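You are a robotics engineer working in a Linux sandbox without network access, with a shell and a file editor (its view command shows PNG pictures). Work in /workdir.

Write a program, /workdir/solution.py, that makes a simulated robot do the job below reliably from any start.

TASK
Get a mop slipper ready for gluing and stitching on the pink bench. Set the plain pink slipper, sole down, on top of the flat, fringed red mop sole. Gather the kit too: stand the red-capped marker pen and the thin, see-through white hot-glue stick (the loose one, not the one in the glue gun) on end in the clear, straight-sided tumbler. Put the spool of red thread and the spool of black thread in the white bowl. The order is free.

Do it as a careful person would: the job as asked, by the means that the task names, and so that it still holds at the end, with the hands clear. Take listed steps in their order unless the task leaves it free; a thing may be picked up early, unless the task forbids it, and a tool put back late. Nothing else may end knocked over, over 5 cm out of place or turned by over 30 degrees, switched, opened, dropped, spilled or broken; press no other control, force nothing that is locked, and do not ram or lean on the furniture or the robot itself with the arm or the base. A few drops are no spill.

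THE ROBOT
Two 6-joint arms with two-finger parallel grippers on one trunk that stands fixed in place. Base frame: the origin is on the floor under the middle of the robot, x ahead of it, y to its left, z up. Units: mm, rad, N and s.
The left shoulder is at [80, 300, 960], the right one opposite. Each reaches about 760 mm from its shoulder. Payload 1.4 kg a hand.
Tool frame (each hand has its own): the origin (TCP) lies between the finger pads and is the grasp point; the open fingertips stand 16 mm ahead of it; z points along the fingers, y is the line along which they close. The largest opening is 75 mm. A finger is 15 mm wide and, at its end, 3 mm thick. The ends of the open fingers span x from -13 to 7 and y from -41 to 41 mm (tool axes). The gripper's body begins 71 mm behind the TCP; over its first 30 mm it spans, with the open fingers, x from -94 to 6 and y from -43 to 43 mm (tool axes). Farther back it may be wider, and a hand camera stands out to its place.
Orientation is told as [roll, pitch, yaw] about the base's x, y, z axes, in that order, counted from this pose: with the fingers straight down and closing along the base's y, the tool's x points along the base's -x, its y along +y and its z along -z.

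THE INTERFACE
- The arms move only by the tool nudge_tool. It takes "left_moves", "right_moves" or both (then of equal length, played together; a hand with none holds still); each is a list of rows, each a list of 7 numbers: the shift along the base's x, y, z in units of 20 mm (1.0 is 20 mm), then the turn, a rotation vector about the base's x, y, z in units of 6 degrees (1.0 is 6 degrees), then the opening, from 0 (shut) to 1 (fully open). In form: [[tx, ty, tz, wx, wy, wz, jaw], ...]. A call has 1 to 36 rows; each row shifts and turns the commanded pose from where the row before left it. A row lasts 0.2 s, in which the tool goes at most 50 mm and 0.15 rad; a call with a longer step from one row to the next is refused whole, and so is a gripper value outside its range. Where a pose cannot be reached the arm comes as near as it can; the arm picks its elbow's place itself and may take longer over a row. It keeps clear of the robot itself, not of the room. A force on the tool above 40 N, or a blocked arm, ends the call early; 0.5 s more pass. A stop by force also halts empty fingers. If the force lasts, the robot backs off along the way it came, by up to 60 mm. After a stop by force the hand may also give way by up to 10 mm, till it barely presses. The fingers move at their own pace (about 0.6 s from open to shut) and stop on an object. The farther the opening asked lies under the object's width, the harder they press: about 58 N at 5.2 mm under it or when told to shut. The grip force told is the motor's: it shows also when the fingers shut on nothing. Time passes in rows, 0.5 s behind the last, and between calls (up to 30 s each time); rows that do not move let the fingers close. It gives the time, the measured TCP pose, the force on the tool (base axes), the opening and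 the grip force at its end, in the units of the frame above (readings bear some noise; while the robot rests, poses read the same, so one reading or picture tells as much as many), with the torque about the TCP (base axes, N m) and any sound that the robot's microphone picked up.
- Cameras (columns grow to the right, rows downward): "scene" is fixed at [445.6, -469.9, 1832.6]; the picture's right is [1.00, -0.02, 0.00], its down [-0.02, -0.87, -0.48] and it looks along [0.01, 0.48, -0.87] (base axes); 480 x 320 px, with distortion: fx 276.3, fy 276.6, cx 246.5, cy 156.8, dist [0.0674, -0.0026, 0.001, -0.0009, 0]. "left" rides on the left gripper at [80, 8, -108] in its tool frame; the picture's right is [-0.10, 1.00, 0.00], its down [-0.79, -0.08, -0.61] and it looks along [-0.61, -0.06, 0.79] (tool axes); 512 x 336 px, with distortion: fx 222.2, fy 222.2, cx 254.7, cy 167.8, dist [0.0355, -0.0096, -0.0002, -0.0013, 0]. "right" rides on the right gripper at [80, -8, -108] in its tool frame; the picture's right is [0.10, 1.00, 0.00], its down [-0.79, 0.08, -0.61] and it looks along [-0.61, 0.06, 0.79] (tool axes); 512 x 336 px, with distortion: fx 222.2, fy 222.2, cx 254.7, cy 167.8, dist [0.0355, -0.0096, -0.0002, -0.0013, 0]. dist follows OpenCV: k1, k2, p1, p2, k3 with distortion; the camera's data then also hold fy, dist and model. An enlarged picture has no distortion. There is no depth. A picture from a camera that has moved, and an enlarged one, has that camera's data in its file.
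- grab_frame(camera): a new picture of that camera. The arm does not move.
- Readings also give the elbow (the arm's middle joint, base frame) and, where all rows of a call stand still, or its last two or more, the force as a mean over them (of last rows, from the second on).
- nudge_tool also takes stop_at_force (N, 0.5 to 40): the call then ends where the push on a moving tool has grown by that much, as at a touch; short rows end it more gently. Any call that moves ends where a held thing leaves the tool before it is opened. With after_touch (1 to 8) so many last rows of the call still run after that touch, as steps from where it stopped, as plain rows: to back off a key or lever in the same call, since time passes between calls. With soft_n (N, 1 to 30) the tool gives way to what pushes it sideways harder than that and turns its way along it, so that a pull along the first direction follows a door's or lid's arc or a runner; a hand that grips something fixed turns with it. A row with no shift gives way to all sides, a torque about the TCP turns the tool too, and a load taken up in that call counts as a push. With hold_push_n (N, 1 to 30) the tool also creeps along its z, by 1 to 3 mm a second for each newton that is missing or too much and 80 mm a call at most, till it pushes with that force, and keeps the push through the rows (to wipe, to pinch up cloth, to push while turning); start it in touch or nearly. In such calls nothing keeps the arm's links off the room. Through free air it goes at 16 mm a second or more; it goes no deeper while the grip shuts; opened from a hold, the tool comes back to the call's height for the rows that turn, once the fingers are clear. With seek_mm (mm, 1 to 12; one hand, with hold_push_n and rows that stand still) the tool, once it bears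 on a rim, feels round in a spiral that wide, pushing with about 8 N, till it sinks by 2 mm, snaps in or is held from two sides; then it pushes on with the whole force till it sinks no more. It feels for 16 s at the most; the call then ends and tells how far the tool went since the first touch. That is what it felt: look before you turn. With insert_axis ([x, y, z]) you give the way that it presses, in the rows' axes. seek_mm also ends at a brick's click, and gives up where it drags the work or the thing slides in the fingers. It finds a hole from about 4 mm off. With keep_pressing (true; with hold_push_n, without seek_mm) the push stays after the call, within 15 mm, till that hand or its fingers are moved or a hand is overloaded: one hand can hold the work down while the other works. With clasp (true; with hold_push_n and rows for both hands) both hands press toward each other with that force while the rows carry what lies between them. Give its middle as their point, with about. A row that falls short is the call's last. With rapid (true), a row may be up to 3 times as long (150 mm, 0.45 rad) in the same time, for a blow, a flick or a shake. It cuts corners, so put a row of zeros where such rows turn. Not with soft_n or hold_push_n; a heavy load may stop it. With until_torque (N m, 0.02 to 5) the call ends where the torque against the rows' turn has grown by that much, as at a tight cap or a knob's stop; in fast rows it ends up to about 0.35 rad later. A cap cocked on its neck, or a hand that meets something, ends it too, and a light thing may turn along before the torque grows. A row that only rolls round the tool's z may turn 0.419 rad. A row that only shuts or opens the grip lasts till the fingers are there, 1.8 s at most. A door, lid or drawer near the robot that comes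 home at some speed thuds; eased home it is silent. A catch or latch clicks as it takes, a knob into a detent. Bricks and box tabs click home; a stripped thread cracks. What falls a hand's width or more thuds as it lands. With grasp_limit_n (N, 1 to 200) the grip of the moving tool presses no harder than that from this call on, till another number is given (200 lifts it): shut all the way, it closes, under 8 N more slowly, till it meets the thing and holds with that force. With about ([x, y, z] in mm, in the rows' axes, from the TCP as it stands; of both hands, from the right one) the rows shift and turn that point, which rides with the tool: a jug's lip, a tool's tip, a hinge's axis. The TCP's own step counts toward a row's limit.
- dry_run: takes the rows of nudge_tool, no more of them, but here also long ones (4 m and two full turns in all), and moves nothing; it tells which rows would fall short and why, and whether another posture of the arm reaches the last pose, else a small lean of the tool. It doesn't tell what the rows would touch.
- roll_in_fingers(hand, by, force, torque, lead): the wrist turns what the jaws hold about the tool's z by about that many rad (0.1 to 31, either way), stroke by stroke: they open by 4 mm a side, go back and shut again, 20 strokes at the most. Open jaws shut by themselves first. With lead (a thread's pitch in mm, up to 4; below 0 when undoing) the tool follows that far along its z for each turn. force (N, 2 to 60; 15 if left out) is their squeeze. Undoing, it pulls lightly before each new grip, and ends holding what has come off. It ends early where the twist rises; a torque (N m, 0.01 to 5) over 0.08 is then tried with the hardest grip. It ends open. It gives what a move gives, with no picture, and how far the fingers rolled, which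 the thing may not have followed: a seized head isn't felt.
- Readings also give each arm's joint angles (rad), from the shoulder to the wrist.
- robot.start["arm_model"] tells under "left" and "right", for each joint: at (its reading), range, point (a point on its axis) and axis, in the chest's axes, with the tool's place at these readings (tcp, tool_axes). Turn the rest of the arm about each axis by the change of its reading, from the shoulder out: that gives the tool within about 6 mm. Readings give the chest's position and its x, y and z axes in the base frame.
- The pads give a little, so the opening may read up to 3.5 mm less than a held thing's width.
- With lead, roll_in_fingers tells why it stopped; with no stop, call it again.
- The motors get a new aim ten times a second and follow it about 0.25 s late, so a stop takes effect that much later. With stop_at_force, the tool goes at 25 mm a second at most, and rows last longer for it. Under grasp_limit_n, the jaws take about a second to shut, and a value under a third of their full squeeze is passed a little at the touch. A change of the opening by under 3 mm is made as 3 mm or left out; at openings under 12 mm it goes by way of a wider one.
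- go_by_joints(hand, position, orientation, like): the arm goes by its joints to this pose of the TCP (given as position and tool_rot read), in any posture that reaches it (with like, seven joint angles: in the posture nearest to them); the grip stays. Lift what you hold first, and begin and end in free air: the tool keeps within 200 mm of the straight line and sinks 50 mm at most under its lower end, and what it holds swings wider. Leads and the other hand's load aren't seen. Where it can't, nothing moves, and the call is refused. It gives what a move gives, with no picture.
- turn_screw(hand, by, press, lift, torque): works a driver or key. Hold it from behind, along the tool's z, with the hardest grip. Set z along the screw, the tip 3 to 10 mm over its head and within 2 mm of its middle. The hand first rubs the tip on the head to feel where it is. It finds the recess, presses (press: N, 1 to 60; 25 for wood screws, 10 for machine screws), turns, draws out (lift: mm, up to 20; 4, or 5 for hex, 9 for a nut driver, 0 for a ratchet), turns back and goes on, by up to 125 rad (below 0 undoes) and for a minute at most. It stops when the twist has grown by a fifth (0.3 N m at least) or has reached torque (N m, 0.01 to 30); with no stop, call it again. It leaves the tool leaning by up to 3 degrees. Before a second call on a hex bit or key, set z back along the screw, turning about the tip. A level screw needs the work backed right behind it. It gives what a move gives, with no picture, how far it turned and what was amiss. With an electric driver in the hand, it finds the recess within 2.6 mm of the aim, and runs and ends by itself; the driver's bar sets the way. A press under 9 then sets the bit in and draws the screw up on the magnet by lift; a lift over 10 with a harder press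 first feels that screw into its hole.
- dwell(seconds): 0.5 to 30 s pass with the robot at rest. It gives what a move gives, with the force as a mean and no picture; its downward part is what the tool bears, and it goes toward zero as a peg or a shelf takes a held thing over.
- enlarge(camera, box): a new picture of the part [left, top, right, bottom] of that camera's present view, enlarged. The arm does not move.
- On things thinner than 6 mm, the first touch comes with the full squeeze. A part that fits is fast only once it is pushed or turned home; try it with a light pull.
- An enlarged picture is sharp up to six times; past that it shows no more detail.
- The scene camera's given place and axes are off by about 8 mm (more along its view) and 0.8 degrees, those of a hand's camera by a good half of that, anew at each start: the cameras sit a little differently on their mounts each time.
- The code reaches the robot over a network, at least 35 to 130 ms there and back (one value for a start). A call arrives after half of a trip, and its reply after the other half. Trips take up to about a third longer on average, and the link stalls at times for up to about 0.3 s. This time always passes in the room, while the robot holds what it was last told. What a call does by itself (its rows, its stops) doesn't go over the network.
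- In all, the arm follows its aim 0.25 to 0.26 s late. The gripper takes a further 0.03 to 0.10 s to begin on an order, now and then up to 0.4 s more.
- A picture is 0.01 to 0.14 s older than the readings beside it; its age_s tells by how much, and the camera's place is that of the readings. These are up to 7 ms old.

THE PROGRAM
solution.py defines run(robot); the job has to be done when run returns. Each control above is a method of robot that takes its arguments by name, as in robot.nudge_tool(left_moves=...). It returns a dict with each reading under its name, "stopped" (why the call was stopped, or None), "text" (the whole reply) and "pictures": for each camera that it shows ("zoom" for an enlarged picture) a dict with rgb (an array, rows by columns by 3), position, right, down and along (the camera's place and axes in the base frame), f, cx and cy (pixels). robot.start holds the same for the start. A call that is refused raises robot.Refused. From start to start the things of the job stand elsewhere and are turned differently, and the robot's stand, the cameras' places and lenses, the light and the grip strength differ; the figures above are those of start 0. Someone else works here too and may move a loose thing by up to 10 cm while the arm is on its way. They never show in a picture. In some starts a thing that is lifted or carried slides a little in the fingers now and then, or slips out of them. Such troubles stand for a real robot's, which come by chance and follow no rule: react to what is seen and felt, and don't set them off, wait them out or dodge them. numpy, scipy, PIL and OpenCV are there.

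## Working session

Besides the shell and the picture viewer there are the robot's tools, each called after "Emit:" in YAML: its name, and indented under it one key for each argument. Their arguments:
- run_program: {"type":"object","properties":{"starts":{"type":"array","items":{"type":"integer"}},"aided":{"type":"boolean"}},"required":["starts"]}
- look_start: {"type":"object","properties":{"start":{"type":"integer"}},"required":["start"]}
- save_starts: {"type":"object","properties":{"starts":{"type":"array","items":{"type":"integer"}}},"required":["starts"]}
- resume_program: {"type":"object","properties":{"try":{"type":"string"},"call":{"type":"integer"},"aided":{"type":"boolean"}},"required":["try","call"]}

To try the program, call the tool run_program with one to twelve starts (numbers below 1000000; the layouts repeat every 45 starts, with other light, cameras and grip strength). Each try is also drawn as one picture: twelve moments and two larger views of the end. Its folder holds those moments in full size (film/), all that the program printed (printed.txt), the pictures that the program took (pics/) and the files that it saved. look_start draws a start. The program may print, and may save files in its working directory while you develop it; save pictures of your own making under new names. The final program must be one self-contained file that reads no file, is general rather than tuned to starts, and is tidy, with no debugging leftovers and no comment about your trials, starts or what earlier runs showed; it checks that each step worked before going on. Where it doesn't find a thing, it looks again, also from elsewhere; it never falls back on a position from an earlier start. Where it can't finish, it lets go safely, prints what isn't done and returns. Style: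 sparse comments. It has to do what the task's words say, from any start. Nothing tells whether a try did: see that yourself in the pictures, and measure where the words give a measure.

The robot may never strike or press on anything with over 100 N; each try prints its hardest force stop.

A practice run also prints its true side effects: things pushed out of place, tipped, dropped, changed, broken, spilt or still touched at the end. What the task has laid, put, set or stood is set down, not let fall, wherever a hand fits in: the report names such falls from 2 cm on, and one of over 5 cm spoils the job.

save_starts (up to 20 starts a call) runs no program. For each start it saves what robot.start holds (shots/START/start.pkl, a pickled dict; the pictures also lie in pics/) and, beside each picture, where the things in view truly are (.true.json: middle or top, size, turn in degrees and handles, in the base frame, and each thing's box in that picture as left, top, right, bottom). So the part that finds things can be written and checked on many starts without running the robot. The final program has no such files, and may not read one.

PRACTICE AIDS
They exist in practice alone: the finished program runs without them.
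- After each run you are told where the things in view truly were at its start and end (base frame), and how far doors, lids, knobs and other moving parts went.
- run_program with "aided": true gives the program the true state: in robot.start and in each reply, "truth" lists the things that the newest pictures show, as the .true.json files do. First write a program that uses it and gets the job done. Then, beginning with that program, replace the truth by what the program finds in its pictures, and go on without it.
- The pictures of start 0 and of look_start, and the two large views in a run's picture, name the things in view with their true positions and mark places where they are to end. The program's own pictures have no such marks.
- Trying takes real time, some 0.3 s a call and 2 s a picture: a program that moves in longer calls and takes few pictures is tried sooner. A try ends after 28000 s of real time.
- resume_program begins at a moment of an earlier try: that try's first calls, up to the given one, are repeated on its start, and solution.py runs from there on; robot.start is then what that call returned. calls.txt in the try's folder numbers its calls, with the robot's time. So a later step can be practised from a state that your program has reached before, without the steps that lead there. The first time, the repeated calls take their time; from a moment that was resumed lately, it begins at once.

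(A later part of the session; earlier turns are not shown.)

```bash
cd /workdir; cat src/c_vision.py
```

```text
# ---------------------------------------------------------------- seeing

def gripper_parts(gap):
    """Corners and padding of the fingers, the body and the camera, in the tool's axes."""
    finger = np.array([(7, 0, 16), (-7, 0, 16), (7, 3, 16), (-7, 3, 16), (7, 0, -65), (7, 28, -65), (-66, 0, -65),
                       (-66, 12, -65)]) + gap / 2 * Y
    body = grid((-94, 7), (-48, 48), (-58, -90)).T
    return [(finger, 0), (finger * [1, -1, 1], 0), (body, 0), (grid((-43.,), (0,), (-100, -190)).T, 38),
            (np.array([(0., 0, -112), (80, 0, -108)]), 22)]


def camera_pose(picture):
    return pose(picture['position'], np.array([picture['right'], picture['down'], picture['along']]).T)


class View:
    """One picture, with the best knowledge of where it was taken from."""

    def __init__(self, picture, camera):
        self.camera, self.rgb = camera, np.float32(picture['rgb'])
        self.told = self.pose = camera_pose(picture)
        self.f = np.array([picture['f'], picture.get('fy', picture['f'])])
        self.centre = np.array([picture['cx'], picture['cy']])
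        self.dist = np.array(picture.get('dist', np.zeros(5)), float)
        self.size = np.array(self.rgb.shape[1::-1])
        self.plain = self.joints = None
        self.robot = np.zeros(self.rgb.shape[:2], np.uint8)
        self.slopes = {}

    def pixels(self, local):
        depth = local[..., 2:]
        xy = np.where(depth > 10, local[..., :2] / np.maximum(depth, 10), 9)
        if self.dist.any():
            k1, k2, p1, p2, _ = self.dist
            x, y = xy[..., 0], xy[..., 1]
            r2 = np.minimum(x * x + y * y, 2.5)
            xy = xy * (1 + k1 * r2 + k2 * r2 * r2 + 2 * p1 * y + 2 * p2 * x)[..., None] + r2[..., None] * [p2, p1]
        return xy * self.f + self.centre

    def project(self, points, T=None):
        T = self.pose if T is None else T
        return self.pixels((points - T[..., None, :3, 3]) @ T[..., :3, :3])

    def scale(self, point):
        return self.f[0] / max((point - self.pose[:3, 3]) @ self.pose[:3, 2], 50)

    def inside(self, uv):
        return ((uv > 3) & (uv < self.size - 4)).all(-1)

    @staticmethod
    def sample(image, uv):
        if not uv.size:
            return np.zeros(uv.shape[:-1] + image.shape[2:], image.dtype)
        maps = np.float32(uv).reshape(-1, uv.shape[-2], 2)
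        values = cv2.remap(image, maps, None, cv2.INTER_LINEAR, borderMode=cv2.BORDER_CONSTANT)
        return values.reshape(uv.shape[:-1] + image.shape[2:])

    def paint(self, image, points, padding, value):
        ahead = points[(points - self.pose[:3, 3]) @ self.pose[:3, 2] > 12]
        if len(ahead):
            hull = cv2.convexHull(np.int32(self.project(ahead).clip(-3000, 3000)))
            cv2.fillConvexPoly(image, hull, value)
            cv2.polylines(image, [hull], True, value, int(2 * padding * self.scale(ahead.mean(0))) + 3)

    def edges(self, shape, T):
        """The edge points of a shape: their places, pixels, normals in the picture and colour steps."""
        eye = apply(inv(T), self.pose[:3, 3])[0]
        points, tangents, weights = shape.edges(eye)
        points = apply(T, points)
        uv = self.project(points)
        along = unit(self.project(points + .2 * tangents @ T[:3, :3].T) - uv)
        steep = not shape.steepness or eye[2] - shape.height > shape.steepness * norm(eye[:2])
        lit = steep & (points[:, 2] > BENCH + shape.shadow)
        return points[lit], uv[lit], along[lit, ::-1] * [1, -1], weights[lit]

    def shows(self, points, uv, cover):
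        against_bench = unit(self.pose[:3, 3] - points)[:, 2] > .15
        return self.inside(uv) & against_bench & (self.sample(cover, uv) <= np.clip(points[:, 2] - BENCH, 0, 250))

    def response(self, uv, normals, weights, blur):
        """The share of the expected colour step that is found across each edge point."""
        blur = round(max(blur, .8) * 2.5) / 2.5
        if blur not in self.slopes:
            smooth = cv2.GaussianBlur(self.rgb, (0, 0), blur) / self.plain
            gain = np.sqrt(2 * np.pi * (blur ** 2 + 1)) / 8
            self.slopes = dict(list(self.slopes.items())[-1:])
            self.slopes[blur] = [cv2.Sobel(smooth, -1, dx, 1 - dx, scale=gain) for dx in (1, 0)]
        return sum(np.einsum('...kc,kc->...k', self.sample(slope, uv), np.float32(weights * normals[:, [i]]))
                   for i, slope in enumerate(self.slopes[blur]))

    def outline(self, shape, T, cover):
        """The edge points of a shape that this view should show, and how many it has in all."""
        points, uv, normals, weights = self.edges(shape, T)
        shown = self.shows(points, uv, cover)
        return points[shown], uv[shown], normals[shown], weights[shown], len(points)

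    def support(self, shape, T, cover, blur=0):
        """How well the picture bears out a pose, and the share of the outline that it shows."""
        points, uv, normals, weights, count = self.outline(shape, T, cover)
        if len(points) < 4:
            return 0.0, 0.0
        found = self.response(uv, normals, weights, max(blur, 1.5 * shape.rough) * self.scale(T[:3, 3]))
        return agreement(found).mean(), len(points) / count

    def match(self, shape, T, cover, window):
        """Nearest true edges: model points, pixels per mm of motion, offsets in pixels, and their spread."""
        points, uv, normals, weights, _ = self.outline(shape, T, cover)
        if len(points) < 4:
            return np.zeros((0, 3)), np.zeros((0, 3)), np.zeros(0), np.zeros(0)
        rough = shape.rough * self.scale(T[:3, 3])
        window = window + rough
        offsets = np.linspace(-window, window, 21)
        found = self.response(uv + offsets[:, None, None] * normals, normals, weights, max(rough, window / 5))
        peak = (found[1:-1] >= found[:-2]) & (found[1:-1] > found[2:])
        best = 1 + np.argmax(peak * np.minimum(found, 1.2)[1:-1] * np.exp(-(offsets[1:-1, None] / window) ** 2), 0)
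        a, b, c = (found[best + k, np.arange(len(uv))] for k in (-1, 0, 1))
        offset = offsets[best] + window / 20 * (a - c) / np.minimum(a - 2 * b + c, -1e-6)
        slope = np.stack([((self.project(points + axis) - uv) * normals).sum(1) for axis in np.eye(3)], 1)
        good = (b > .25) & (b >= a) & (b > c)
        return points[good], slope[good], offset[good], np.hypot(.5, rough) / np.minimum(b[good] / .6, 1)

    def guesses(self, shape, spots, cover, count=3):
        """The (x, y, yaw) among the spots at which the shape fits the picture best."""
        middle = spots + Z * shape.cloud[:, 2].mean()
        spots = spots[self.inside(self.project(middle))]
        if shape.seed and len(spots):
            height, colour = shape.seed
            tinted = (cv2.GaussianBlur(self.rgb, (0, 0), 1) / self.plain - PLAIN) @ contrast(colour, PLAIN) > .3
            column, row = np.int32(self.project(spots + height * Z).round().clip(0, self.size - 1)).T
            spots = spots[(tinted | ((cover > height) & (cover < 254)))[row, column]]
        found = []
        blocks = (spots[:, :2] // (.25 * (self.pose[2, 3] - BENCH) + 30)) @ [1, 100]
        for block in np.unique(blocks):
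            some = spots[blocks == block]
            middle = some.mean(0)
            moves = np.float32((some - middle) @ self.pose[:3, :3])[:, None]
            scores = np.zeros((len(shape.yaws), len(some)))
            for k, yaw in enumerate(shape.yaws):
                points, _, normals, weights = self.edges(shape, pose(middle, turn(Z, yaw)))
                if len(points) < 8:
                    continue
                uv = self.pixels(np.float32(apply(inv(self.pose), points)) + moves)
                shown = self.shows(points, uv, cover)
                votes = agreement(self.response(uv, normals, weights, .45 * shape.step * self.scale(middle)))
                scores[k] = (votes * shown).sum(1) / (.7 * shown.sum(1) + .3 * len(points))
            found.append(np.c_[scores.max(0), some[:, :2], shape.yaws[scores.argmax(0)]])
        found = np.vstack(found + [np.zeros((0, 4))])
        best = []
        while len(found) and len(best) < count:
            best.append(found[found[:, 0].argmax()])
            found = found[norm(found[:, 1:3] - best[-1][1:3], axis=1) > 4 * shape.step]
        return [b for b in best if b[0] > .25]


def agreement(response):
    return np.clip(response / .55, -1, 1) * np.clip(2.2 - .4 * np.abs(response), .3, 1)


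def fingertip(bright, near):
    """The pixel at the top of the dark finger in a window round the expected one."""
    corner = np.int32(near) - 26
    window = cv2.resize(bright[corner[1]:corner[1] + 70, corner[0]:corner[0] + 52], None, fx=4, fy=4,
                        interpolation=cv2.INTER_CUBIC)
    level = np.percentile(window, [5, 60]) @ [.7, .3]
    for _ in range(2):
        dark = cv2.morphologyEx(np.uint8(window < level), cv2.MORPH_OPEN, np.ones((5, 5)))
        count, labels, stats, _ = cv2.connectedComponentsWithStats(dark)
        if count < 2:
            return near + 100
        rows, columns = np.nonzero(labels == 1 + stats[1:, cv2.CC_STAT_AREA].argmax())
        top = rows.min()
        middle = int(columns[rows < top + 10].mean())
        behind = window[max(0, top - 14):max(1, top - 6), max(0, middle - 10):middle + 10]
        level = (np.median(behind) + np.median(window[rows, columns][rows < top + 50])) / 2
    return corner + (np.c_[columns, rows][rows < top + 12].mean(0) + .5) / 4 - .5


def robust_step(J, offset, spread, information, deviation, window):
    """One Gauss-Newton step against a Gaussian prior, with stray edges weighed down."""
    step = np.zeros(len(deviation))
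    for width in (window, window / 2, window / 4):
        weight = 1 / (1 + ((offset - J @ step) / np.maximum(spread, width)) ** 2) / (2.5 * spread) ** 2
        H = information + J.T @ (J * weight[:, None])
        step = np.linalg.solve(H, J.T @ (weight * offset) - information @ deviation)
    return step, H


def twist_rows(points, slope, pivot):
    return np.c_[slope, np.cross(points - pivot, slope)]


def polish(shape, T, freedom, views, covers, pivot=None):
    """Refines a pose within some twists (columns, one spread each). Gives its support and the pose."""
    pivot = T[:3, 3] if pivot is None else pivot
    deviation, now = np.zeros(freedom.shape[1]), T
    for window in (1.5 * shape.step, shape.step, 2, 1.5):
        matches = [v.match(shape, now, c, max(2, window * v.scale(pivot))) for v, c in zip(views, covers)]
        points, slope, offset, spread = map(np.concatenate, zip(*matches))
        J = twist_rows(points, slope, pivot) @ freedom
        deviation += robust_step(J, offset, spread, np.eye(len(deviation)), deviation, window)[0]
        twist = freedom @ deviation
        now = shifted(about(T, pivot, turn(twist[3:])), twist[:3])
    support, share = np.array([v.support(shape, now, c) for v, c in zip(views, covers)]).T
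    return support @ share / max(share.sum() + .12, .6), now


class Thing:
    def __init__(self, name, slot):
        self.name, self.slot, self.shape = name, slice(slot, slot + 3), SHAPES[name][0]
        self.proof = {'glue stick': .68, 'tumbler': .36}.get(name, .55)     # the support that a sighting needs
        self.known = False      # it lies in the open and its place is in the map
        self.stowed = None      # its pose in the bowl or the tumbler, from the middle of that vessel
        self.done = self.doubted = False
        self.tries = self.searches = 0


class Map:
    """One Kalman filter over the places of the things and the errors of the cameras and arms."""
    SLOTS = {'scene': slice(0, 6), 'left': slice(6, 24), 'right': slice(24, 42)}
    # Per arm: six joint offsets, three more that show only at full stretch, a shift, and the camera's twist on its mount.
    ARM_SPREAD = np.r_[rad([.4, .2, .15, 3, 2, 2.6, 1.3, .7, .7]), 1, 1, 1, 4.5, 4.5, 4.5, rad([.4, .4, .4])]
    JITTER = {'scene': np.r_[.1, .1, .1, rad([.01] * 3)], 'hand': np.r_[1.2, 1.2, 1.2, rad([.3] * 3)]}
    UNKNOWN = np.array([15, 15, .3])

    def __init__(self, start):
        self.things = {name: Thing(name, 42 + 3 * k) for k, name in enumerate(SHAPES)}
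        self.x = np.zeros(42 + 3 * len(SHAPES))
        for hand, side in SIDE.items():
            self.x[self.SLOTS[hand]][6:9] = rad([.7 * side, 1.0, -.2])
        self.P = np.diag(np.r_[9, 9, 13, rad([.7] * 3), self.ARM_SPREAD, self.ARM_SPREAD,
                               np.tile(self.UNKNOWN, len(SHAPES))] ** 2)
        self.mount = {h: inv(read_pose(start, h)) @ camera_pose(start['pictures'][h]) for h in SIDE}
        self.home = {h: ik(h, read_pose(start, h))[0] for h in SIDE}
        self.front = 400.0      # the bench's near edge

    def known(self, but=()):
        return [t for t in self.things.values() if t.known and t not in but]

    def place(self, thing, x=None):
        return on_bench(*(self.x if x is None else x)[thing.slot])

    def contents(self, vessel):
        clouds = [apply(t.stowed, t.shape.cloud) for t in self.things.values()
                  if t.stowed is not None and GOALS[t.name] == vessel.name]
        return np.vstack(clouds + [np.zeros((0, 3))]) + self.place(vessel)[:3, 3]

    def put(self, thing, shape, place, spread):
        thing.shape, thing.known, thing.searches = shape, True, 0
        thing.doubted &= norm(place[:2, 3] - self.x[thing.slot][:2]) < 15
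        self.x[thing.slot] = *place[:2, 3], np.arctan2(place[1, 0], place[0, 0])
        self.P[thing.slot, :] = self.P[:, thing.slot] = 0
        self.loosen(thing, spread)

    def loosen(self, thing, mm):
        self.P[thing.slot, thing.slot] += np.diag([mm, mm, mm / 60]) ** 2

    def offsets(self, hand, q, x):
        """The true joint angles less their readings q. The TCP's error is evened out as far as the posture allows."""
        error, home = x[self.SLOTS[hand]], self.home[hand]
        fixed, hidden = error[:6], np.r_[error[6:9], 0, 0, 0]
        at = fk(hand, np.array([home, home + fixed]))[:, :3, 3]
        J = jacobian(hand, q + fixed + hidden) * np.repeat([1, 750], 3)[:, None]
        Jt = np.swapaxes(J, -1, -2)
        evened = np.linalg.solve(Jt @ J + 160 * np.eye(6), Jt[..., :3] @ (at[0] - at[1] + error[9:12])[:, None])[..., 0]
        evened = (evened - hidden) * .17 / np.maximum(norm(evened - hidden, axis=-1, keepdims=True), .17)
        return fixed + hidden + evened + sag(q) - sag(home)

    def tool(self, hand, q, x=None):
        """Where the fingers truly are when the joints read q."""
        return fk(hand, q + self.offsets(hand, q, self.x if x is None else x))

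    def joints(self, hand, T, rounds=4):
        """The readings at which the fingers truly are at T, and the reach left over in mm."""
        true, spare = ik(hand, T)
        q = true - self.x[self.SLOTS[hand]][:6]
        for _ in range(rounds):
            q = true - self.offsets(hand, bent(q, .12), self.x)
        return bent(q, .03), np.minimum(spare, 64 * q[..., 2] * np.abs(q[..., 2]))

    def eye(self, view, x):
        error = x[self.SLOTS[view.camera]]
        if view.camera == 'scene':
            return twisted(view.told, error)
        return self.tool(view.camera, view.joints, x) @ twisted(self.mount[view.camera], error[12:])

    def eye_slopes(self, view, x):
        A, T = np.zeros((6, len(x))), self.eye(view, x)
        for k in range(len(x))[self.SLOTS[view.camera]]:
            A[:, k] = twist_between(T, self.eye(view, x + 1e-4 * (np.arange(len(x)) == k))) / 1e-4
        return A

    def cover(self, view, but, x=None):
        """Per pixel, the height of the tallest thing that may hide what lies there."""
        cover = np.zeros_like(view.robot)
        for thing in sorted(self.known([but]), key=lambda t: t.shape.cloud[:, 2].max()):
            cloud = thing.shape.cloud
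            view.paint(cover, apply(self.place(thing, x), cloud), 1, int(cloud[:, 2].max()))
        return np.maximum(cover, view.robot)

    def rough_turns(self, view, covariance):
        """Twists of a poorly known camera that bring the outlines near their edges."""
        blank = np.zeros_like(view.robot)
        parts = [view.outline(t.shape, self.place(t), blank) for t in self.known()]
        points, _, normals, weights = (np.concatenate(p) for p in list(zip(*parts))[:4])
        if len(points) < 20:
            return [np.zeros(6)]
        rng = np.random.default_rng(0)

        def scores(twists, blur):
            uv = view.project(points, twisted(view.pose, twists))
            return (agreement(view.response(uv, normals, weights, blur)) * (view.sample(view.robot, uv) == 0)).sum(1)

        twists = rng.multivariate_normal(np.zeros(6), 1.5 * covariance, 2500)
        twists = twists[np.argsort(-scores(twists, 4))[:24]]
        for share, blur in ((.25, 3), (.12, 2), (.06, 2)):
            tries = twists[:, None] + share * rng.multivariate_normal(np.zeros(6), covariance, (len(twists), 60))
            found = scores(tries.reshape(-1, 6), blur).reshape(len(twists), -1)
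            twists = tries[np.arange(len(twists)), found.argmax(1)][np.argsort(-found.max(1))[:len(twists) // 2]]
        return twists

    def adjust(self, view, things, covariance, start, windows):
        n = len(self.x)
        information, deviation = np.linalg.inv(covariance), start
        A = np.c_[self.eye_slopes(view, self.x), np.eye(6)]
        H, covers = information, None
        for window in windows + (None,):
            x = self.x + deviation[:n]
            view.pose = twisted(self.eye(view, x), deviation[n:])
            covers = covers or {t: self.cover(view, t, x) for t in things}
            if window is None or not things:
                break
            rows = []
            for thing in things:
                T = self.place(thing, x)
                points, slope, offset, spread = view.match(thing.shape, T, covers[thing], window)
                J = -twist_rows(points, slope, view.pose[:3, 3]) @ A
                J[:, thing.slot] = twist_rows(points, slope, T[:3, 3])[:, [0, 1, 5]] * [1, 1, len(thing.shape.yaws) > 1]
                rows.append((J, offset, spread))
            step, H = robust_step(*map(np.concatenate, zip(*rows)), information, deviation, window)
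            deviation = deviation + step
        return deviation, H, {t: view.support(t.shape, self.place(t, x), covers[t]) for t in things}

    def fuse(self, view):
        """Takes a picture into the map. Gives each known thing's support and shown share."""
        n = len(self.x)
        for thing in self.known():
            self.loosen(thing, .3)
        covariance = np.zeros((n + 6, n + 6))
        covariance[:n, :n] = self.P
        covariance[n:, n:] = np.diag(self.JITTER['scene' if view.camera == 'scene' else 'hand'] ** 2)
        view.pose = self.eye(view, self.x)
        A = np.c_[self.eye_slopes(view, self.x), np.eye(6)]
        doubt = A @ covariance @ A.T
        starts = [np.zeros(n + 6)]
        if view.camera != 'scene' and np.sqrt(np.diag(doubt) @ np.repeat([1, 400 ** 2], 3)) > 10 and self.known():
            starts = [covariance @ A.T @ np.linalg.solve(doubt, twist) for twist in self.rough_turns(view, doubt)]
        fits = [self.adjust(view, self.known(), covariance, start, (8, 5, 3, 2)) for start in starts]
        deviation, _, seen = max(fits, key=lambda fit: sum(s * share for s, share in fit[2].values()))
        good = [t for t, (support, share) in seen.items() if support > min(.5, t.proof) and share > .2]
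        deviation, H, better = self.adjust(view, good, covariance, deviation * bool(good), (3, 2, 2))
        self.x = self.x + deviation[:n]
        self.P = np.linalg.inv(H)[:n, :n]
        return {**seen, **better}

    def fuse_fingertips(self, views, gap):
        """Fixes a hand camera's place on its mount by where the open fingertips show."""
        view = views[0]
        slots = np.arange(len(self.x))[self.SLOTS[view.camera]][12:]
        tips = np.array([(3.9, side * (gap / 2 + 1.75), 13.4) for side in (-1, 1)])

        def expected(twist):
            return view.project(tips, twisted(self.mount[view.camera], twist)).ravel()

        bright = np.max([v.rgb.max(2) for v in views], 0)
        now = expected(self.x[slots])
        miss = np.concatenate([fingertip(bright, uv) for uv in now.reshape(2, 2)]) - now
        H = np.zeros((4, len(self.x)))
        H[:, slots] = np.array([(expected(self.x[slots] + 1e-4 * e) - now) / 1e-4 for e in np.eye(6)]).T
        S = np.linalg.inv(H @ self.P @ H.T + .6 ** 2 * np.eye(4))
        if miss @ S @ miss < 25:
            gain = self.P @ H.T @ S
            self.x, self.P = self.x + gain @ miss, self.P - gain @ H @ self.P
        return miss @ S @ miss < 25

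    def find_front(self, views):
        xs, ys = np.arange(400, 560, 3), np.arange(-450, 500, 15)
        points = grid(xs, ys, (BENCH,)).T.reshape(len(xs), len(ys), 3)
        shown = plain = 0
        for view in views:
            uv = view.project(points)
            tint = view.sample(view.rgb / view.plain, uv)
            free = view.shows(points.reshape(-1, 3), uv.reshape(-1, 2), self.cover(view, None)).reshape(uv.shape[:2])
            shown = shown + free.sum(1)
            plain = plain + (free & (np.ptp(tint, axis=2) < .13 * tint[..., 0]) & (tint[..., 0] > .6)).sum(1)
        self.front = xs[np.cumsum(np.r_[0, (plain - shown / 2)[:-1]] / np.maximum(shown, 1)).argmin()]

    def overlaps(self, thing, shape, place):
        cloud = apply(on_bench(*place), shape.cloud[::3])
        for other in self.known([thing]):
            if {thing.name, other.name} == {'slipper', 'mop sole'}:
                continue
            low = other.shape.cloud[other.shape.cloud[:, 2] < cloud[:, 2].max() - BENCH + other.shape.rest + 8]
            hull = cv2.convexHull(np.float32(apply(self.place(other), low)[:, :2]))
            if np.mean([cv2.pointPolygonTest(hull, tuple(p), True) > 2 for p in cloud[:, :2]]) > .25:
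                return True
        return False

    def search(self, thing, views, within):
        """The best (support, shape, place) for a thing within some distance of its last place."""
        covers = [self.cover(view, thing) for view in views]
        best = (0.0, None, None)
        for shape in SHAPES[thing.name]:
            spots = grid(np.arange(self.front + 3, 860, shape.step), np.arange(-570, 640, shape.step), (BENCH,)).T
            spots = spots[norm(spots[:, :2] - self.x[thing.slot][:2], axis=1) < within]
            if thing.name == 'slipper':
                mop = self.things['mop sole']
                spots = spots[(mop.known & (norm(spots[:, :2] - self.x[mop.slot][:2], axis=1) < 75)) == bool(shape.rest)]
            guesses = [g for view, cover in zip(views, covers) for g in view.guesses(shape, spots, cover)]
            guesses = [g for g in sorted(guesses, key=lambda g: -g[0]) if not self.overlaps(thing, shape, g[1:])]
            guesses = [g[1:] for g in guesses[:4]]
            if isinstance(shape, Convex):
                guesses += [g + np.pi * Z for g in guesses[:1]]
            freedom = np.eye(6)[:, [0, 1, 5]] * self.UNKNOWN * [1, 1, len(shape.yaws) > 1]
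            for guess in guesses:
                support, place = polish(shape, on_bench(*guess), freedom, views, covers)
                if support > best[0]:
                    best = (support, shape, place)
        return best

    def in_hand(self, thing, tool, grip, view):
        """The support and grip of a held pen, which may have pivoted or slid between the pads."""
        pivot = apply(tool, 8 * Z)[0]
        freedom = np.c_[np.eye(6)[:, :3] * 3, np.r_[0, 0, 0, tool[:3, 1] * rad(4)], np.r_[0, 0, 0, tool[:3, 2] * rad(1)]]
        cover = view.robot * (view.robot == 255)
        fits = []
        for angle in rad(np.arange(-80, 81, 4)):
            T = about(tool @ grip, pivot, turn(tool[:3, 1], angle))
            support, T = polish(ON_END[thing.name], T, freedom, [view], [cover], pivot)
            fits.append((support - .15 * abs(angle), inv(tool) @ T))
        return max(fits, key=lambda fit: fit[0])

    def in_tumbler(self, thing, view):
        """The support and pose of a pen that stands in the tumbler."""
        shape, centre = ON_END[thing.name], self.place(self.things['tumbler'])[:3, 3]
        # The rim and the walls are left out, and so is the marker's lower half, which reflections hide.
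        cover = np.maximum(view.robot, 60 * (thing.name == 'marker'))
        rim = view.project(arc(110, 34.5, 0, np.pi, PLAIN, SMOKY)[0] + centre)
        walls = cv2.convexHull(np.int32(view.project(self.things['tumbler'].shape.cloud + centre).round()))
        for line, width in ((np.int32(rim.round()), 5), (walls, 9)):
            cv2.polylines(cover, [line], True, 255, int(width * view.scale(centre)) + 1)
        spots = np.vstack([r * turn(Z, np.arange(n) * 2 * np.pi / n) @ X for r, n in ((0, 1), (.5, 7), (1, 20))])
        poses = []
        for foot, top in product(spots * (30 - shape.radius) + 9 * Z, spots * (33 - shape.radius) + 100 * Z):
            up = unit(top - foot)
            for way in (1, -1)[:1 + (len(shape.sections) > 1)]:
                poses.append(pose(centre + foot + shape.half * up, aligned(X, way * up)) @ pose(-shape.radius * Z))

        def extent(T):
            return np.sqrt(norm(np.diff(view.project(apply(T, np.array([X, -X]))), axis=0)))

        poses.sort(key=lambda T: -np.prod(view.support(shape, T, cover, 2)) * extent(T))
        fits = [polish(shape, T, np.diag([3, 3, 1, .04, .04, .04]), [view], [cover]) for T in poses[:8]]
        return max(fits, key=lambda fit: fit[0] * extent(fit[1]))

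    def in_bowl(self, thing, view):
        """The support and pose of a spool in the bowl, by the patch of its thread's colour."""
        spots = grid(np.arange(-56, 57, 1.5), np.arange(-56, 57, 1.5), (25,)).T
        spots = spots[norm(spots[:, :2], axis=1) < 56] + self.place(self.things['bowl'])[:3, 3]
        uv = view.project(spots)
        tint = view.sample(view.rgb / view.plain, uv) + 1e-3
        redness, light = tint[:, 0] / tint[:, 1:].mean(1), tint.max(1) / np.median(tint.max(1))
        like = redness > 1.22 if thing.name == 'red spool' else (redness < .9) & (light < .42)
        found = spots[like & view.shows(spots, uv, view.robot)]
        return min(len(found) / 110, 1), pose(np.median(found if len(found) else spots, 0) - 17 * Z)

    def in_place(self, thing, view, expected=False):
        """Whether a thing is seen where it belongs; a glimpse will do where it is expected."""
        goal = self.things[GOALS[thing.name]]
        if goal.name == 'mop sole':
            T = inv(self.place(goal)) @ self.place(thing)
            return goal.known and thing.known and norm(T[:2, 3]) < 25 and abs(T[1, 0]) < .2
        if thing.known or not goal.known:
            return False
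        support, T = (self.in_bowl if goal.name == 'bowl' else self.in_tumbler)(thing, view)
        if support < (.65 if thing.stowed is None else .15 if expected else .42):
            return False
        thing.stowed = shifted(T, -self.place(goal)[:3, 3])
        return True
```

```bash
cd /workdir; cat src/d_arm.py
```

```text
# ---------------------------------------------------------------- moving

class Setback(Exception):
    """A step did not go as planned."""


class Arm:
    """Moves the fingers to true poses, allowing for the joints' friction and play."""
    FRICTION = rad([.19, .52, .42, .36, .3, .28])
    PLAY = rad([.14, .05, .05, .05, .05, .05])
    WIDEST = 75.0

    def __init__(self, robot, hand, world):
        self.robot, self.hand, self.world = robot, hand, world
        self.reading = self.aim = self.q = ik(hand, read_pose(robot.start, hand))[0]
        self.gap = robot.start[hand + '_finger_gap']
        self.jaw = self.opening = self.WIDEST   # the gap asked for, and the one before the last grip
        self.held = self.grip = None    # the thing in the fingers, and its pose in the tool's axes

    @property
    def tool(self):
        return self.world.tool(self.hand, self.q)

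    def send(self, twists, **options):
        """Plays shifts and turns of the commanded pose, each in as few rows as it takes."""
        splits = np.ceil(np.maximum(norm(twists[:, :3], axis=1) / 48, norm(twists[:, 3:], axis=1) / .145) + 1e-9)
        rows = np.repeat(twists / splits[:, None], splits.astype(int), 0) / np.repeat([20, rad(6)], 3)
        for part in np.array_split(rows, -(-len(rows) // 36)):
            moves = np.c_[part, np.full(len(part), self.jaw / self.WIDEST)].tolist()
            reply = self.robot.nudge_tool(**{self.hand + '_moves': moves}, **options)
            self.reading = ik(self.hand, read_pose(reply, self.hand))[0]
            self.q = np.clip(self.q, self.reading - self.PLAY, self.reading + self.PLAY)
            self.gap = reply[self.hand + '_finger_gap']
            lost = self.held and (self.gap < 2.5 or 'left the tool' in str(reply['stopped']))
            if lost:
                self.world.x[self.held.slot][:2] = self.tool[:2, 3]
                self.held = None
            if reply['stopped']:
                self.aim = self.reading
            if reply['stopped'] or lost:
                raise Setback(reply['stopped'] or 'the fingers are empty')

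    def follow(self, path, touching=False):
        """Plays a list of joint vectors, one a row."""
        lead, last, aims = self.aim - self.q, self.q, [self.aim]
        full = self.FRICTION + self.PLAY
        for q in path:
            lead = np.clip(lead + 4 * (q - last), np.minimum(lead, -full), np.maximum(lead, full))
            aims.append(q + lead)
            last = q
        poses = fk(self.hand, np.array(aims))
        self.aim = aims[-1]
        self.send(np.array([twist_between(a, b) for a, b in zip(poses, poses[1:])] + [np.zeros(6)]))
        lag = twist_between(poses[-1], fk(self.hand, self.reading))
        if norm(lag[:3]) > 35 or norm(lag[3:]) > rad(6):
            self.send(np.tile(lag / 5, (5, 1)))
            self.aim = self.reading
            raise Setback('something is in the way')
        if not touching:
            # Near full stretch, a millimetre of reach is degrees at the elbow.
            slack = 1.8 * self.FRICTION + np.array([0, .5, 1, .55, 0, 0]) * .012 / max(np.sin(self.reading[2]), .15)
            self.aim = np.clip(self.aim, self.reading - slack, self.reading + slack)

    @staticmethod
    def timing(A, B, pace):
        twist = twist_between(A, B)
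        rows = int(1.5 * max(norm(twist[:3]), 330 * norm(twist[3:])) / pace) + 1
        t = np.arange(1, rows + 1)[:, None] / rows
        return t * t * (3 - 2 * t), twist

    def line(self, A, B, pace):
        share, twist = self.timing(A, B, pace)
        return self.world.joints(self.hand, twisted(A, share * twist))[0]

    def swing(self, A, B, pace):
        a, b = self.world.joints(self.hand, np.array([A, B]))[0]
        return a + self.timing(A, B, pace)[0] * (b - a)

    def go(self, T, pace=14, within=0, touching=False):
        """Goes straight to a pose, and corrects until `within` so many mm; in free air, height matters less."""
        for _ in range(1 if not within else 3 if touching else 4):
            self.follow(self.line(self.tool, T, pace), touching)
            if norm((self.tool[:3, 3] - T[:3, 3]) * [1, 1, .7 if touching else .35]) < within:
                break

    def set_jaw(self, gap, **options):
        self.jaw = min(gap, self.WIDEST)
        self.send(np.zeros((2, 6)), **options)

    def shut(self):
        """Grips, and waits for the fingers to come to rest on what gives way."""
        self.opening = self.jaw
        for _ in range(5):
            before = self.gap
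            self.set_jaw(0, grasp_limit_n=30)
            if before - self.gap < 1.5 and self.gap < self.opening - 5:
                break


# ---------------------------------------------------------------- planning

Move = namedtuple('Move', 'cost pose entry gap haul', defaults=[None])


def gripper_distance(points, gap):
    x, y, z = points[..., 0], np.abs(points[..., 1]), points[..., 2]
    back, out = 16 - z, y - gap / 2
    finger = np.maximum.reduce([-back, back - 88, x - 7, .83 * (-7 - .66 * back - x), -out, .95 * (out - 3 - .31 * back)])
    body = np.maximum.reduce([x - 8, -94 - x, y - 48, z + 58, -101 - z])
    wrist = np.sqrt((x + 43) ** 2 + y * y + (z - np.clip(z, -260, -100)) ** 2) - 38
    off_rod = np.maximum(y - 6, 0) ** 2 + (z + 110) ** 2
    rod = np.sqrt((x - np.clip(x, 0, 80)) ** 2 + off_rod) - 7
    camera = np.sqrt((x - 80) ** 2 + off_rod) - 20
    return np.minimum.reduce([finger, body, wrist, rod, camera])


def gripper_floor(poses, gap):
    """Height above the bench of the gripper's lowest point, the fingertips apart."""
    return np.min([apply(poses, points[points[:, 2] < 0])[..., 2].min(-1) - padding
                   for points, padding in gripper_parts(gap)], 0) - BENCH


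def clearance(poses, gap, obstacles):
    clear = gripper_floor(poses, gap) + 3
    if len(poses) and len(obstacles):
        middle = poses[:, :3, 3].mean(0)
        near = np.float32(obstacles[norm(obstacles - middle, axis=1) < 230 + np.ptp(poses[:, :3, 3], axis=0).max()])
        for k in range(0, len(poses) if len(near) else 0, 100):
            local = apply(np.float32(inv(poses[k:k + 100])), near)
            clear[k:k + 100] = np.minimum(clear[k:k + 100], gripper_distance(local, gap).min(1))
    return clear


def shortfall(value, wanted, scale, least):
    """A cost that grows as a margin falls under what is wanted, and is infinite under the least."""
    return np.where(value < least, np.inf, (np.maximum(wanted - value, 0) / scale) ** 2)


def bearing(hand, point):
    return np.arctan2(*(point - base(hand))[1::-1])


class Planner:
    """Chooses poses of the fingers that the arm can reach with the gripper clear of everything."""

    def __init__(self, world):
        self.world = world
        self.favoured = None    # the pose that a plan under way keeps to, unless another is clearly better

    def obstacles(self, but=()):
        clouds = [apply(self.world.place(t), t.shape.cloud) for t in self.world.known(but)]
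        return np.vstack(clouds + [self.world.contents(t) for t in self.world.known(but)] + [np.zeros((0, 3))])

    def strain(self, hand, poses):
        q, spare = ik(hand, poses)
        near = (spare > 0) & (joint_margin(q) > -.25)
        q, spare = self.world.joints(hand, poses[near], 1)
        cost = np.full(len(poses), np.inf)
        # The wrist's motor dips when the hand leans inward.
        cost[near] = (shortfall(spare, 14, 9, .3) + shortfall(joint_margin(q), .15, .1, .015)
                      + shortfall(np.pi - q[:, 1:4].sum(1), 0, .2, -9))
        return cost

    def raised(self, hand, T, height):
        """The pose above T, leant outward as far as the arm needs to get there."""
        T = shifted(T, height * Z)
        lean = rad(np.arange(0, 70, 2))
        poses = about(T, T[:3, 3], turn(turn(Z, bearing(hand, T[:3, 3])) @ -Y, lean))
        return poses[np.argmin(np.minimum(self.strain(hand, poses), 1e3) + 25 * lean)]

    def ranked(self, hand, poses, cost, gaps, obstacles, count=1, way=Z, lifts=(0, 22, 50)):
        """The cheapest poses that can be reached, and left along `way`, with the gripper clear."""
        cost = cost + self.strain(hand, poses)
        if self.favoured is not None:
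            change = inv(self.favoured) @ poses
            cost = cost + np.minimum(norm(change[:, :3, 3], axis=1) / 50 + 6 * norm(rotvec(change[:, :3, :3]), axis=1), 3)
        way = np.broadcast_to(way, (len(poses), 3))
        order = np.argsort(cost)[:np.isfinite(cost).sum()]
        moves = []
        for part in np.array_split(order, len(order) // 150 + 1):
            if not len(part) or (len(moves) >= count and moves[count - 1][0] < cost[part[0]]):
                break
            for gap in gaps:
                k, clear = part, np.full(len(part), np.inf)
                for lift in lifts:
                    clear = np.minimum(clear, clearance(shifted(poses[k], lift * way[k]), gap, obstacles))
                    k, clear = k[clear > .5], clear[clear > .5]
                tight = shortfall(clear, 12, 3.5, 0) + shortfall(clear, 4, 1, 0)
                moves += [(c, i, gap) for c, i in zip(cost[k] + tight, k)]
            moves.sort()
        return [Move(c, poses[i], way[i], gap) for c, i, gap in moves[:count]]

    def grasps(self, arm, thing, count, ends=(0,), shift=0):
        """Ways to take a thing; a pen is taken at one of `ends`, in mm from its middle."""
        shape, place = thing.shape, shifted(self.world.place(thing), shift)
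        obstacles = np.vstack([self.obstacles([thing]), apply(place, shape.cloud)])
        if isinstance(shape, Lathe) and not shape.lying:
            swing, pitch, roll, height, depth = grid(
                rad(np.r_[-120:-30:15, -30:31:10, 45:121:15]), rad(np.r_[-12:48:6, 48:78:3]),
                rad([0, -16, 16, -30, 30, -40, 40]), (28, 36), (4, 9))
            R = pointing(bearing(arm.hand, place[:3, 3]) + swing, pitch, roll)
            poses = pose(place[:3, 3] + height[:, None] * Z - depth[:, None] * R[:, :, 2], R)
            cost = .5 * swing ** 2 + (pitch - .35) ** 2 + 14 * roll ** 2 + .3 * (height > 30) + ((depth - 4) / 3.5) ** 2
            cost = cost + shortfall(height + (16 - depth) * R[:, 2, 2] - 34 * np.abs(R[:, 2, 1]), 10, 3, 5)
            gaps = (64, 48)
        else:
            if isinstance(shape, Convex):
                # The slipper has upright sides only at the back of its vamp.
                middle, tips, gaps = shape.rest + 40, shape.rest + 33, (75,)
                ends, tilts, skews = (-14, -3), (0, -6, 6), (0, -8, 8)
                obstacles = self.obstacles([thing])
            else:
                middle, tips, gaps = shape.radius, max(0, .45 * (shape.radius - 4)), 2 * shape.radius + np.array([28, 15])
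                tilts, skews = np.array([0, -.5, .5, -1, 1]) * min(1.7 * shape.radius, 14), (0,)
            flip, pitch, tilt, skew, end = grid((0, np.pi), rad(np.arange(-36, 62, 4)), rad(tilts), rad(skews), ends)
            R = turn(X, tilt) @ pointing(flip + skew, pitch)
            anchor = np.c_[7 * np.clip(pitch / rad(30), -1, 1), 0 * pitch, 16 + 0 * pitch]
            height = tips + 7 * np.abs(np.sin(pitch)) - anchor[:, 0] * np.sin(pitch) + 8 * np.abs(tilt)
            point = np.c_[end, (middle - height) * np.tan(tilt), height]
            poses = place @ pose(point - (R @ anchor[..., None])[..., 0], R)
            cost = 1.5 * pitch ** 2 + 1.5 * (tilt / np.max(rad(tilts))) ** 2 + 200 * skew ** 2
            if isinstance(shape, Convex):
                own = gripper_distance(apply(inv(poses), apply(place, shape.cloud)), 400).min(1)
                cost = cost + shortfall(own, 8, 4, -3) + (end - ends[0]) / 3
        return self.ranked(arm.hand, poses, cost, gaps, obstacles, count)

    def into_tumbler(self, hand, thing, grip):
        shape, tumbler = thing.shape, self.world.things['tumbler']
        centre, (floor, rim) = self.world.place(tumbler)[:3, 3], tumbler.shape.profile[1:]
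        axis = grip[:3, 0]
        middle = apply(grip, shape.radius * Z)[0]
        axis = axis * np.sign(axis @ middle)
        foot = middle + shape.half * axis
        facing = bearing(hand, centre)
        lean, toward, spin = np.c_[grid((0,), (0,), rad(np.arange(0, 360, 12))),
                                   grid(rad([7, 14, 20]), rad(np.arange(0, 360, 45)), rad(np.arange(0, 360, 12)))]
        up = turn(Z, facing + toward) @ turn(Y, lean) @ Z
        R = aligned(Z, up) @ turn(Z, spin) @ aligned(axis, -Z)
        # The first pen keeps to one side, and the second to where there is most room.
        sides = (turn(Z, facing + rad(np.arange(0, 360, 20))) @ -Y)[:, :2]
        inside = self.world.contents(tumbler)
        side = sides[cKDTree(inside[:, :2]).query(centre[:2] + 14 * sides)[0].argmax() if len(inside) else 0]
        poses, costs, ways = [], [], []
        for offset, drop in product((9, 4, 0), (1, 7, 13, 18, 28, 38)):
            run = (rim[1] - floor[1] - drop) * up[:, :2] / up[:, 2:]
            low = offset * side - run / 2
            room = np.minimum(floor[0] - norm(low, axis=1), rim[0] - 2 - norm(low + run, axis=1)) - shape.radius
            point = centre + np.c_[low, floor[1] + drop + shape.radius * np.sin(lean)]
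            poses.append(pose(point - R @ foot, R))
            costs.append(shortfall(room, 12, 3.5, 3) + 8 * lean ** 2 + (drop / 20) ** 3 + (9 - offset) / 9)
            ways.append(up)
        poses, costs, ways = map(np.concatenate, (poses, costs, ways))
        costs = costs + self.strain(hand, shifted(poses, (rim[1] + 15) * ways))
        return self.ranked(hand, poses, costs, (2 * shape.radius + 13,), self.obstacles([thing]), 1, ways, (0, 30))

    def into_bowl(self, hand, thing, grip):
        bowl = self.world.things['bowl']
        centre = self.world.place(bowl)[:3, 3]
        facing = bearing(hand, centre)
        swing, pitch, roll, toward, out = grid(rad([-90, -65, -40, -20, 0, 20, 40, 65, 90]), rad(np.arange(0, 78, 5.5)),
                                               rad([0, -22, 22, -44, 44]), rad(np.arange(0, 360, 45)), (17, 28, 40))
        R = pointing(facing + swing, pitch, roll)
        cloud = apply(grip, thing.shape.cloud[::5])
        spot = out[:, None] * (turn(Z, facing + toward) @ X)
        body = (cloud - cloud.mean(0)) @ np.swapaxes(R, 1, 2) + spot[:, None]
        spot[:, 2] = (np.interp(norm(body[..., :2], axis=2), *bowl.shape.profile.T) - body[..., 2]).max(1)
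        poses = pose(centre + spot - R @ cloud.mean(0), R)
        tilt = np.arccos(np.minimum(np.abs((R @ grip[:3, :3] @ thing.shape.frame[:3, 2])[:, 2]), 1))
        cost = .3 * swing ** 2 + roll ** 2 + np.minimum(30 * tilt ** 2, 2) + tilt + ((out - 17) / 12) ** 2
        inside = self.world.contents(bowl)
        if len(inside):
            apart = cKDTree(inside[:, :2]).query((centre + spot)[:, :2])[0] - thing.shape.radius
            cost = cost + shortfall(apart, 5, 3, -99)
        else:
            cost = cost + .5 * (1 - np.cos(toward))
        drops = np.array([-2, 5, 11, 18, 32])
        poses = shifted(poses, drops[:, None, None] * Z).reshape(-1, 4, 4)
        cost = (cost + ((drops[:, None] + 2) / 8) ** 2).ravel()
        return self.ranked(hand, poses, cost, (2 * thing.shape.radius + 10,), self.obstacles([thing]))

    def onto_mop(self, hand, thing, grip):
        place = self.world.place(self.world.things['mop sole'])
        flip, skew, tilt, pull = grid((0, np.pi), rad([0, -3, 3, -6, 6, -10, 10]), rad(np.arange(0, 19, 2)),
                                      (0, 6, 13, 21))
        facing = turn(Z, bearing(hand, place[:3, 3]))
        R = turn(facing @ -Y, tilt) @ place[:3, :3] @ turn(Z, flip + skew)
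        lowest = (R @ slab(SLIPPER_OUTLINE, (thing.shape.rest,)).T)[:, 2].min(1)
        point = place[:3, 3] - pull[:, None] * (facing @ X) + (MOP_TOP + 1 - lowest)[:, None] * Z
        cost = 2 * (flip > 0) + (skew / rad(4)) ** 2 + (tilt / rad(4)) ** 2 + (pull / 5) ** 2
        return self.ranked(hand, pose(point, R) @ inv(grip), cost, (75,), self.obstacles([thing]))

    def onto_bench(self, hand, thing, grip):
        """Sets a held thing on a free part of the bench where it is easy to take again."""
        x, y, yaw = grid(self.world.front + np.arange(0, 220, 25), np.arange(-450, 460, 25), rad(np.arange(0, 360, 20)))
        places = pose(np.c_[x, y, BENCH + 1 - thing.shape.rest + 0 * x], turn(Z, yaw))
        points = apply(places, thing.shape.cloud[::len(thing.shape.cloud) // 25])[..., :2]
        obstacles = self.obstacles([thing])
        room = cKDTree(obstacles[:, :2]).query(points)[0].min(1)
        goal = self.world.things[GOALS[thing.name]]
        out = places[:, :2, 3] - base('left' if self.world.x[goal.slot][1] > 0 else 'right')[:2]
        askew = np.sin(yaw - np.arctan2(out[:, 1], out[:, 0])) * (len(thing.shape.yaws) > 1)
        cost = (shortfall(room, 70, 18, 15) + shortfall(points[..., 0].min(1) - self.world.front, 15, 15, -25)
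                + shortfall(-norm(out, axis=1), -540, 50, -9e3) + 4 * askew ** 2
                + norm(places[:, :2, 3] - self.world.x[thing.slot][:2], axis=1) / 150)
        gap = min(2 * thing.shape.radius + 15, Arm.WIDEST)
        return self.ranked(hand, places @ inv(grip), cost, (gap,), obstacles)

    def setting(self, hand, thing, grip, aside):
        """The best way to set a held thing in its place (or aside), or None."""
        way = {'bowl': self.into_bowl, 'tumbler': self.into_tumbler, 'mop sole': self.onto_mop}[GOALS[thing.name]]
        return next(iter((self.onto_bench if aside else way)(hand, thing, grip)), None)

    def taking(self, arm, thing, aside):
        """The grasp that is best for both taking a thing and setting it in its place (or aside), or None."""
        if GOALS[thing.name] == 'tumbler':
            end = thing.shape.half - 1.4 * thing.shape.radius - 4
            grasps = [g for share in ((-1, -.5, 0, .5, 1) if aside else (-1, 1))
                      for g in self.grasps(arm, thing, 2 if aside else 14, (share * end,))]
        else:
            grasps = self.grasps(arm, thing, 3 if aside or GOALS[thing.name] == 'bowl' else 40)
        best = None
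        for grasp in sorted(grasps, key=lambda g: g.cost):
            if best and grasp.cost >= best.cost:
                break
            grip = inv(grasp.pose) @ self.world.place(thing)
            setting = self.setting(arm.hand, thing, grip, aside)
            if setting and (not best or grasp.cost + setting.cost < best.cost):
                best = grasp._replace(cost=grasp.cost + setting.cost)
        return best

    def drawing(self, arm, thing):
        """How to draw a thing, by the shut fingers on its top, to where it is easier to take; or None."""
        obstacles = self.obstacles([thing])
        cloud = apply(self.world.place(thing), thing.shape.cloud)
        top = cloud[cloud[:, 2] > cloud[:, 2].max() - 1.5].mean(0)
        facing = bearing(arm.hand, top)
        swing, pitch, roll, beyond = grid(rad(np.arange(-60, 61, 10)), rad(np.arange(24, 79, 6)),
                                          rad(np.arange(-90, 91, 22.5)), (7, 0, -7))
        R = pointing(facing + swing, pitch, roll)
        poses = pose(top + beyond[:, None] * (turn(Z, facing) @ X) - 3 * Z - 16 * R[:, :, 2], R)
        cost = swing ** 2 + ((7 - beyond) / 7) ** 2 + self.strain(arm.hand, shifted(poses, -6 * Z))
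        poses, cost = poses[cost < np.inf], cost[cost < np.inf]
        cost = cost + shortfall(clearance(poses, 0, obstacles), 12, 3.5, 3)
        poses, cost = poses[cost < np.inf], cost[cost < np.inf]
        moves = []
        for heading in turn(Z, facing + rad(np.arange(60, 301, 30))) @ X if len(poses) else ():
            swept = cloud[::4] + np.array([20, 40, 65])[:, None, None] * heading
            room = cKDTree(obstacles[:, :2]).query(swept[..., :2])[0].min() if len(obstacles) else np.inf
            grasps = self.grasps(arm, thing, 1, shift=50 * heading) if room > 5 else []
            for grasp in grasps:
                more = grasp.cost + shortfall(room, 25, 10, 0) + self.strain(arm.hand, shifted(poses, 50 * heading))
                moves += [m._replace(entry=Z, haul=50 * heading)
                          for m in self.ranked(arm.hand, poses, cost + more, (0,), obstacles, 1, heading)]
        return min(moves, key=lambda m: m.cost, default=None)

    def choose(self, arms, things):
        """The next (arm, thing, means): the first easy one, else the least hard; None if nothing can be done."""
        options = []
        for (means, bias), thing in product((('direct', 0), ('aside', 14), ('draw', 12)), things):
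            bias += (4 + bias / 4) * thing.tries + 30 * (means == 'draw' and thing.shape.lying)
            # The marker comes last, as it stands out of the tumbler.
            bias += 18 * (thing.name == 'marker' and len(things) > 1)
            for arm in sorted(arms, key=lambda a: -SIDE[a.hand] * self.world.x[thing.slot][1]):
                if options and min(o[0] for o in options) < max(bias, 8):
                    break
                move = self.drawing(arm, thing) if means == 'draw' else self.taking(arm, thing, means == 'aside')
                if move:
                    options.append((move.cost + bias, arm, thing, means))
        return min(options, key=lambda o: o[0])[1:] if options else None

    def route(self, arm, goal):
        """Joint path to a pose: up, across above everything, and down."""
        obstacles = self.obstacles()
        best = None
        for height in np.arange(0, 180, 20):
            level = max(arm.tool[2, 3], goal[2, 3]) + height
            A, B = (self.raised(arm.hand, T, level - T[2, 3]) if level > T[2, 3] + 5 else T for T in (arm.tool, goal))
            poses = self.world.tool(arm.hand, arm.swing(A, B, 20))
            clear = clearance(poses, arm.gap, obstacles)
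            if arm.held:
                # What is held may pivot between the pads on the way.
                cloud = apply(pose(R=turn(Y, rad([-11, 0, 11]))) @ arm.grip, arm.held.shape.cloud[::3])
                load = apply(poses, cloud.reshape(-1, 3))
                clear = np.minimum(clear, load[..., 2].min(1) - BENCH)
                if len(obstacles):
                    clear = np.minimum(clear, cKDTree(obstacles).query(load, distance_upper_bound=40)[0].min(1) - 4)
            away = np.minimum(*(norm(poses[:, :3, 3] - T[:3, 3], axis=1) for T in (arm.tool, goal)))
            margin = (clear - np.minimum(3 + .3 * away, 16 if arm.held else 28)).min()
            if best is None or margin > best[0] + 1:
                best = (margin, np.vstack([arm.line(arm.tool, A, 22), arm.swing(A, B, 36), arm.line(B, goal, 22)]))
            if margin > 0:
                break
        return best[1]
```

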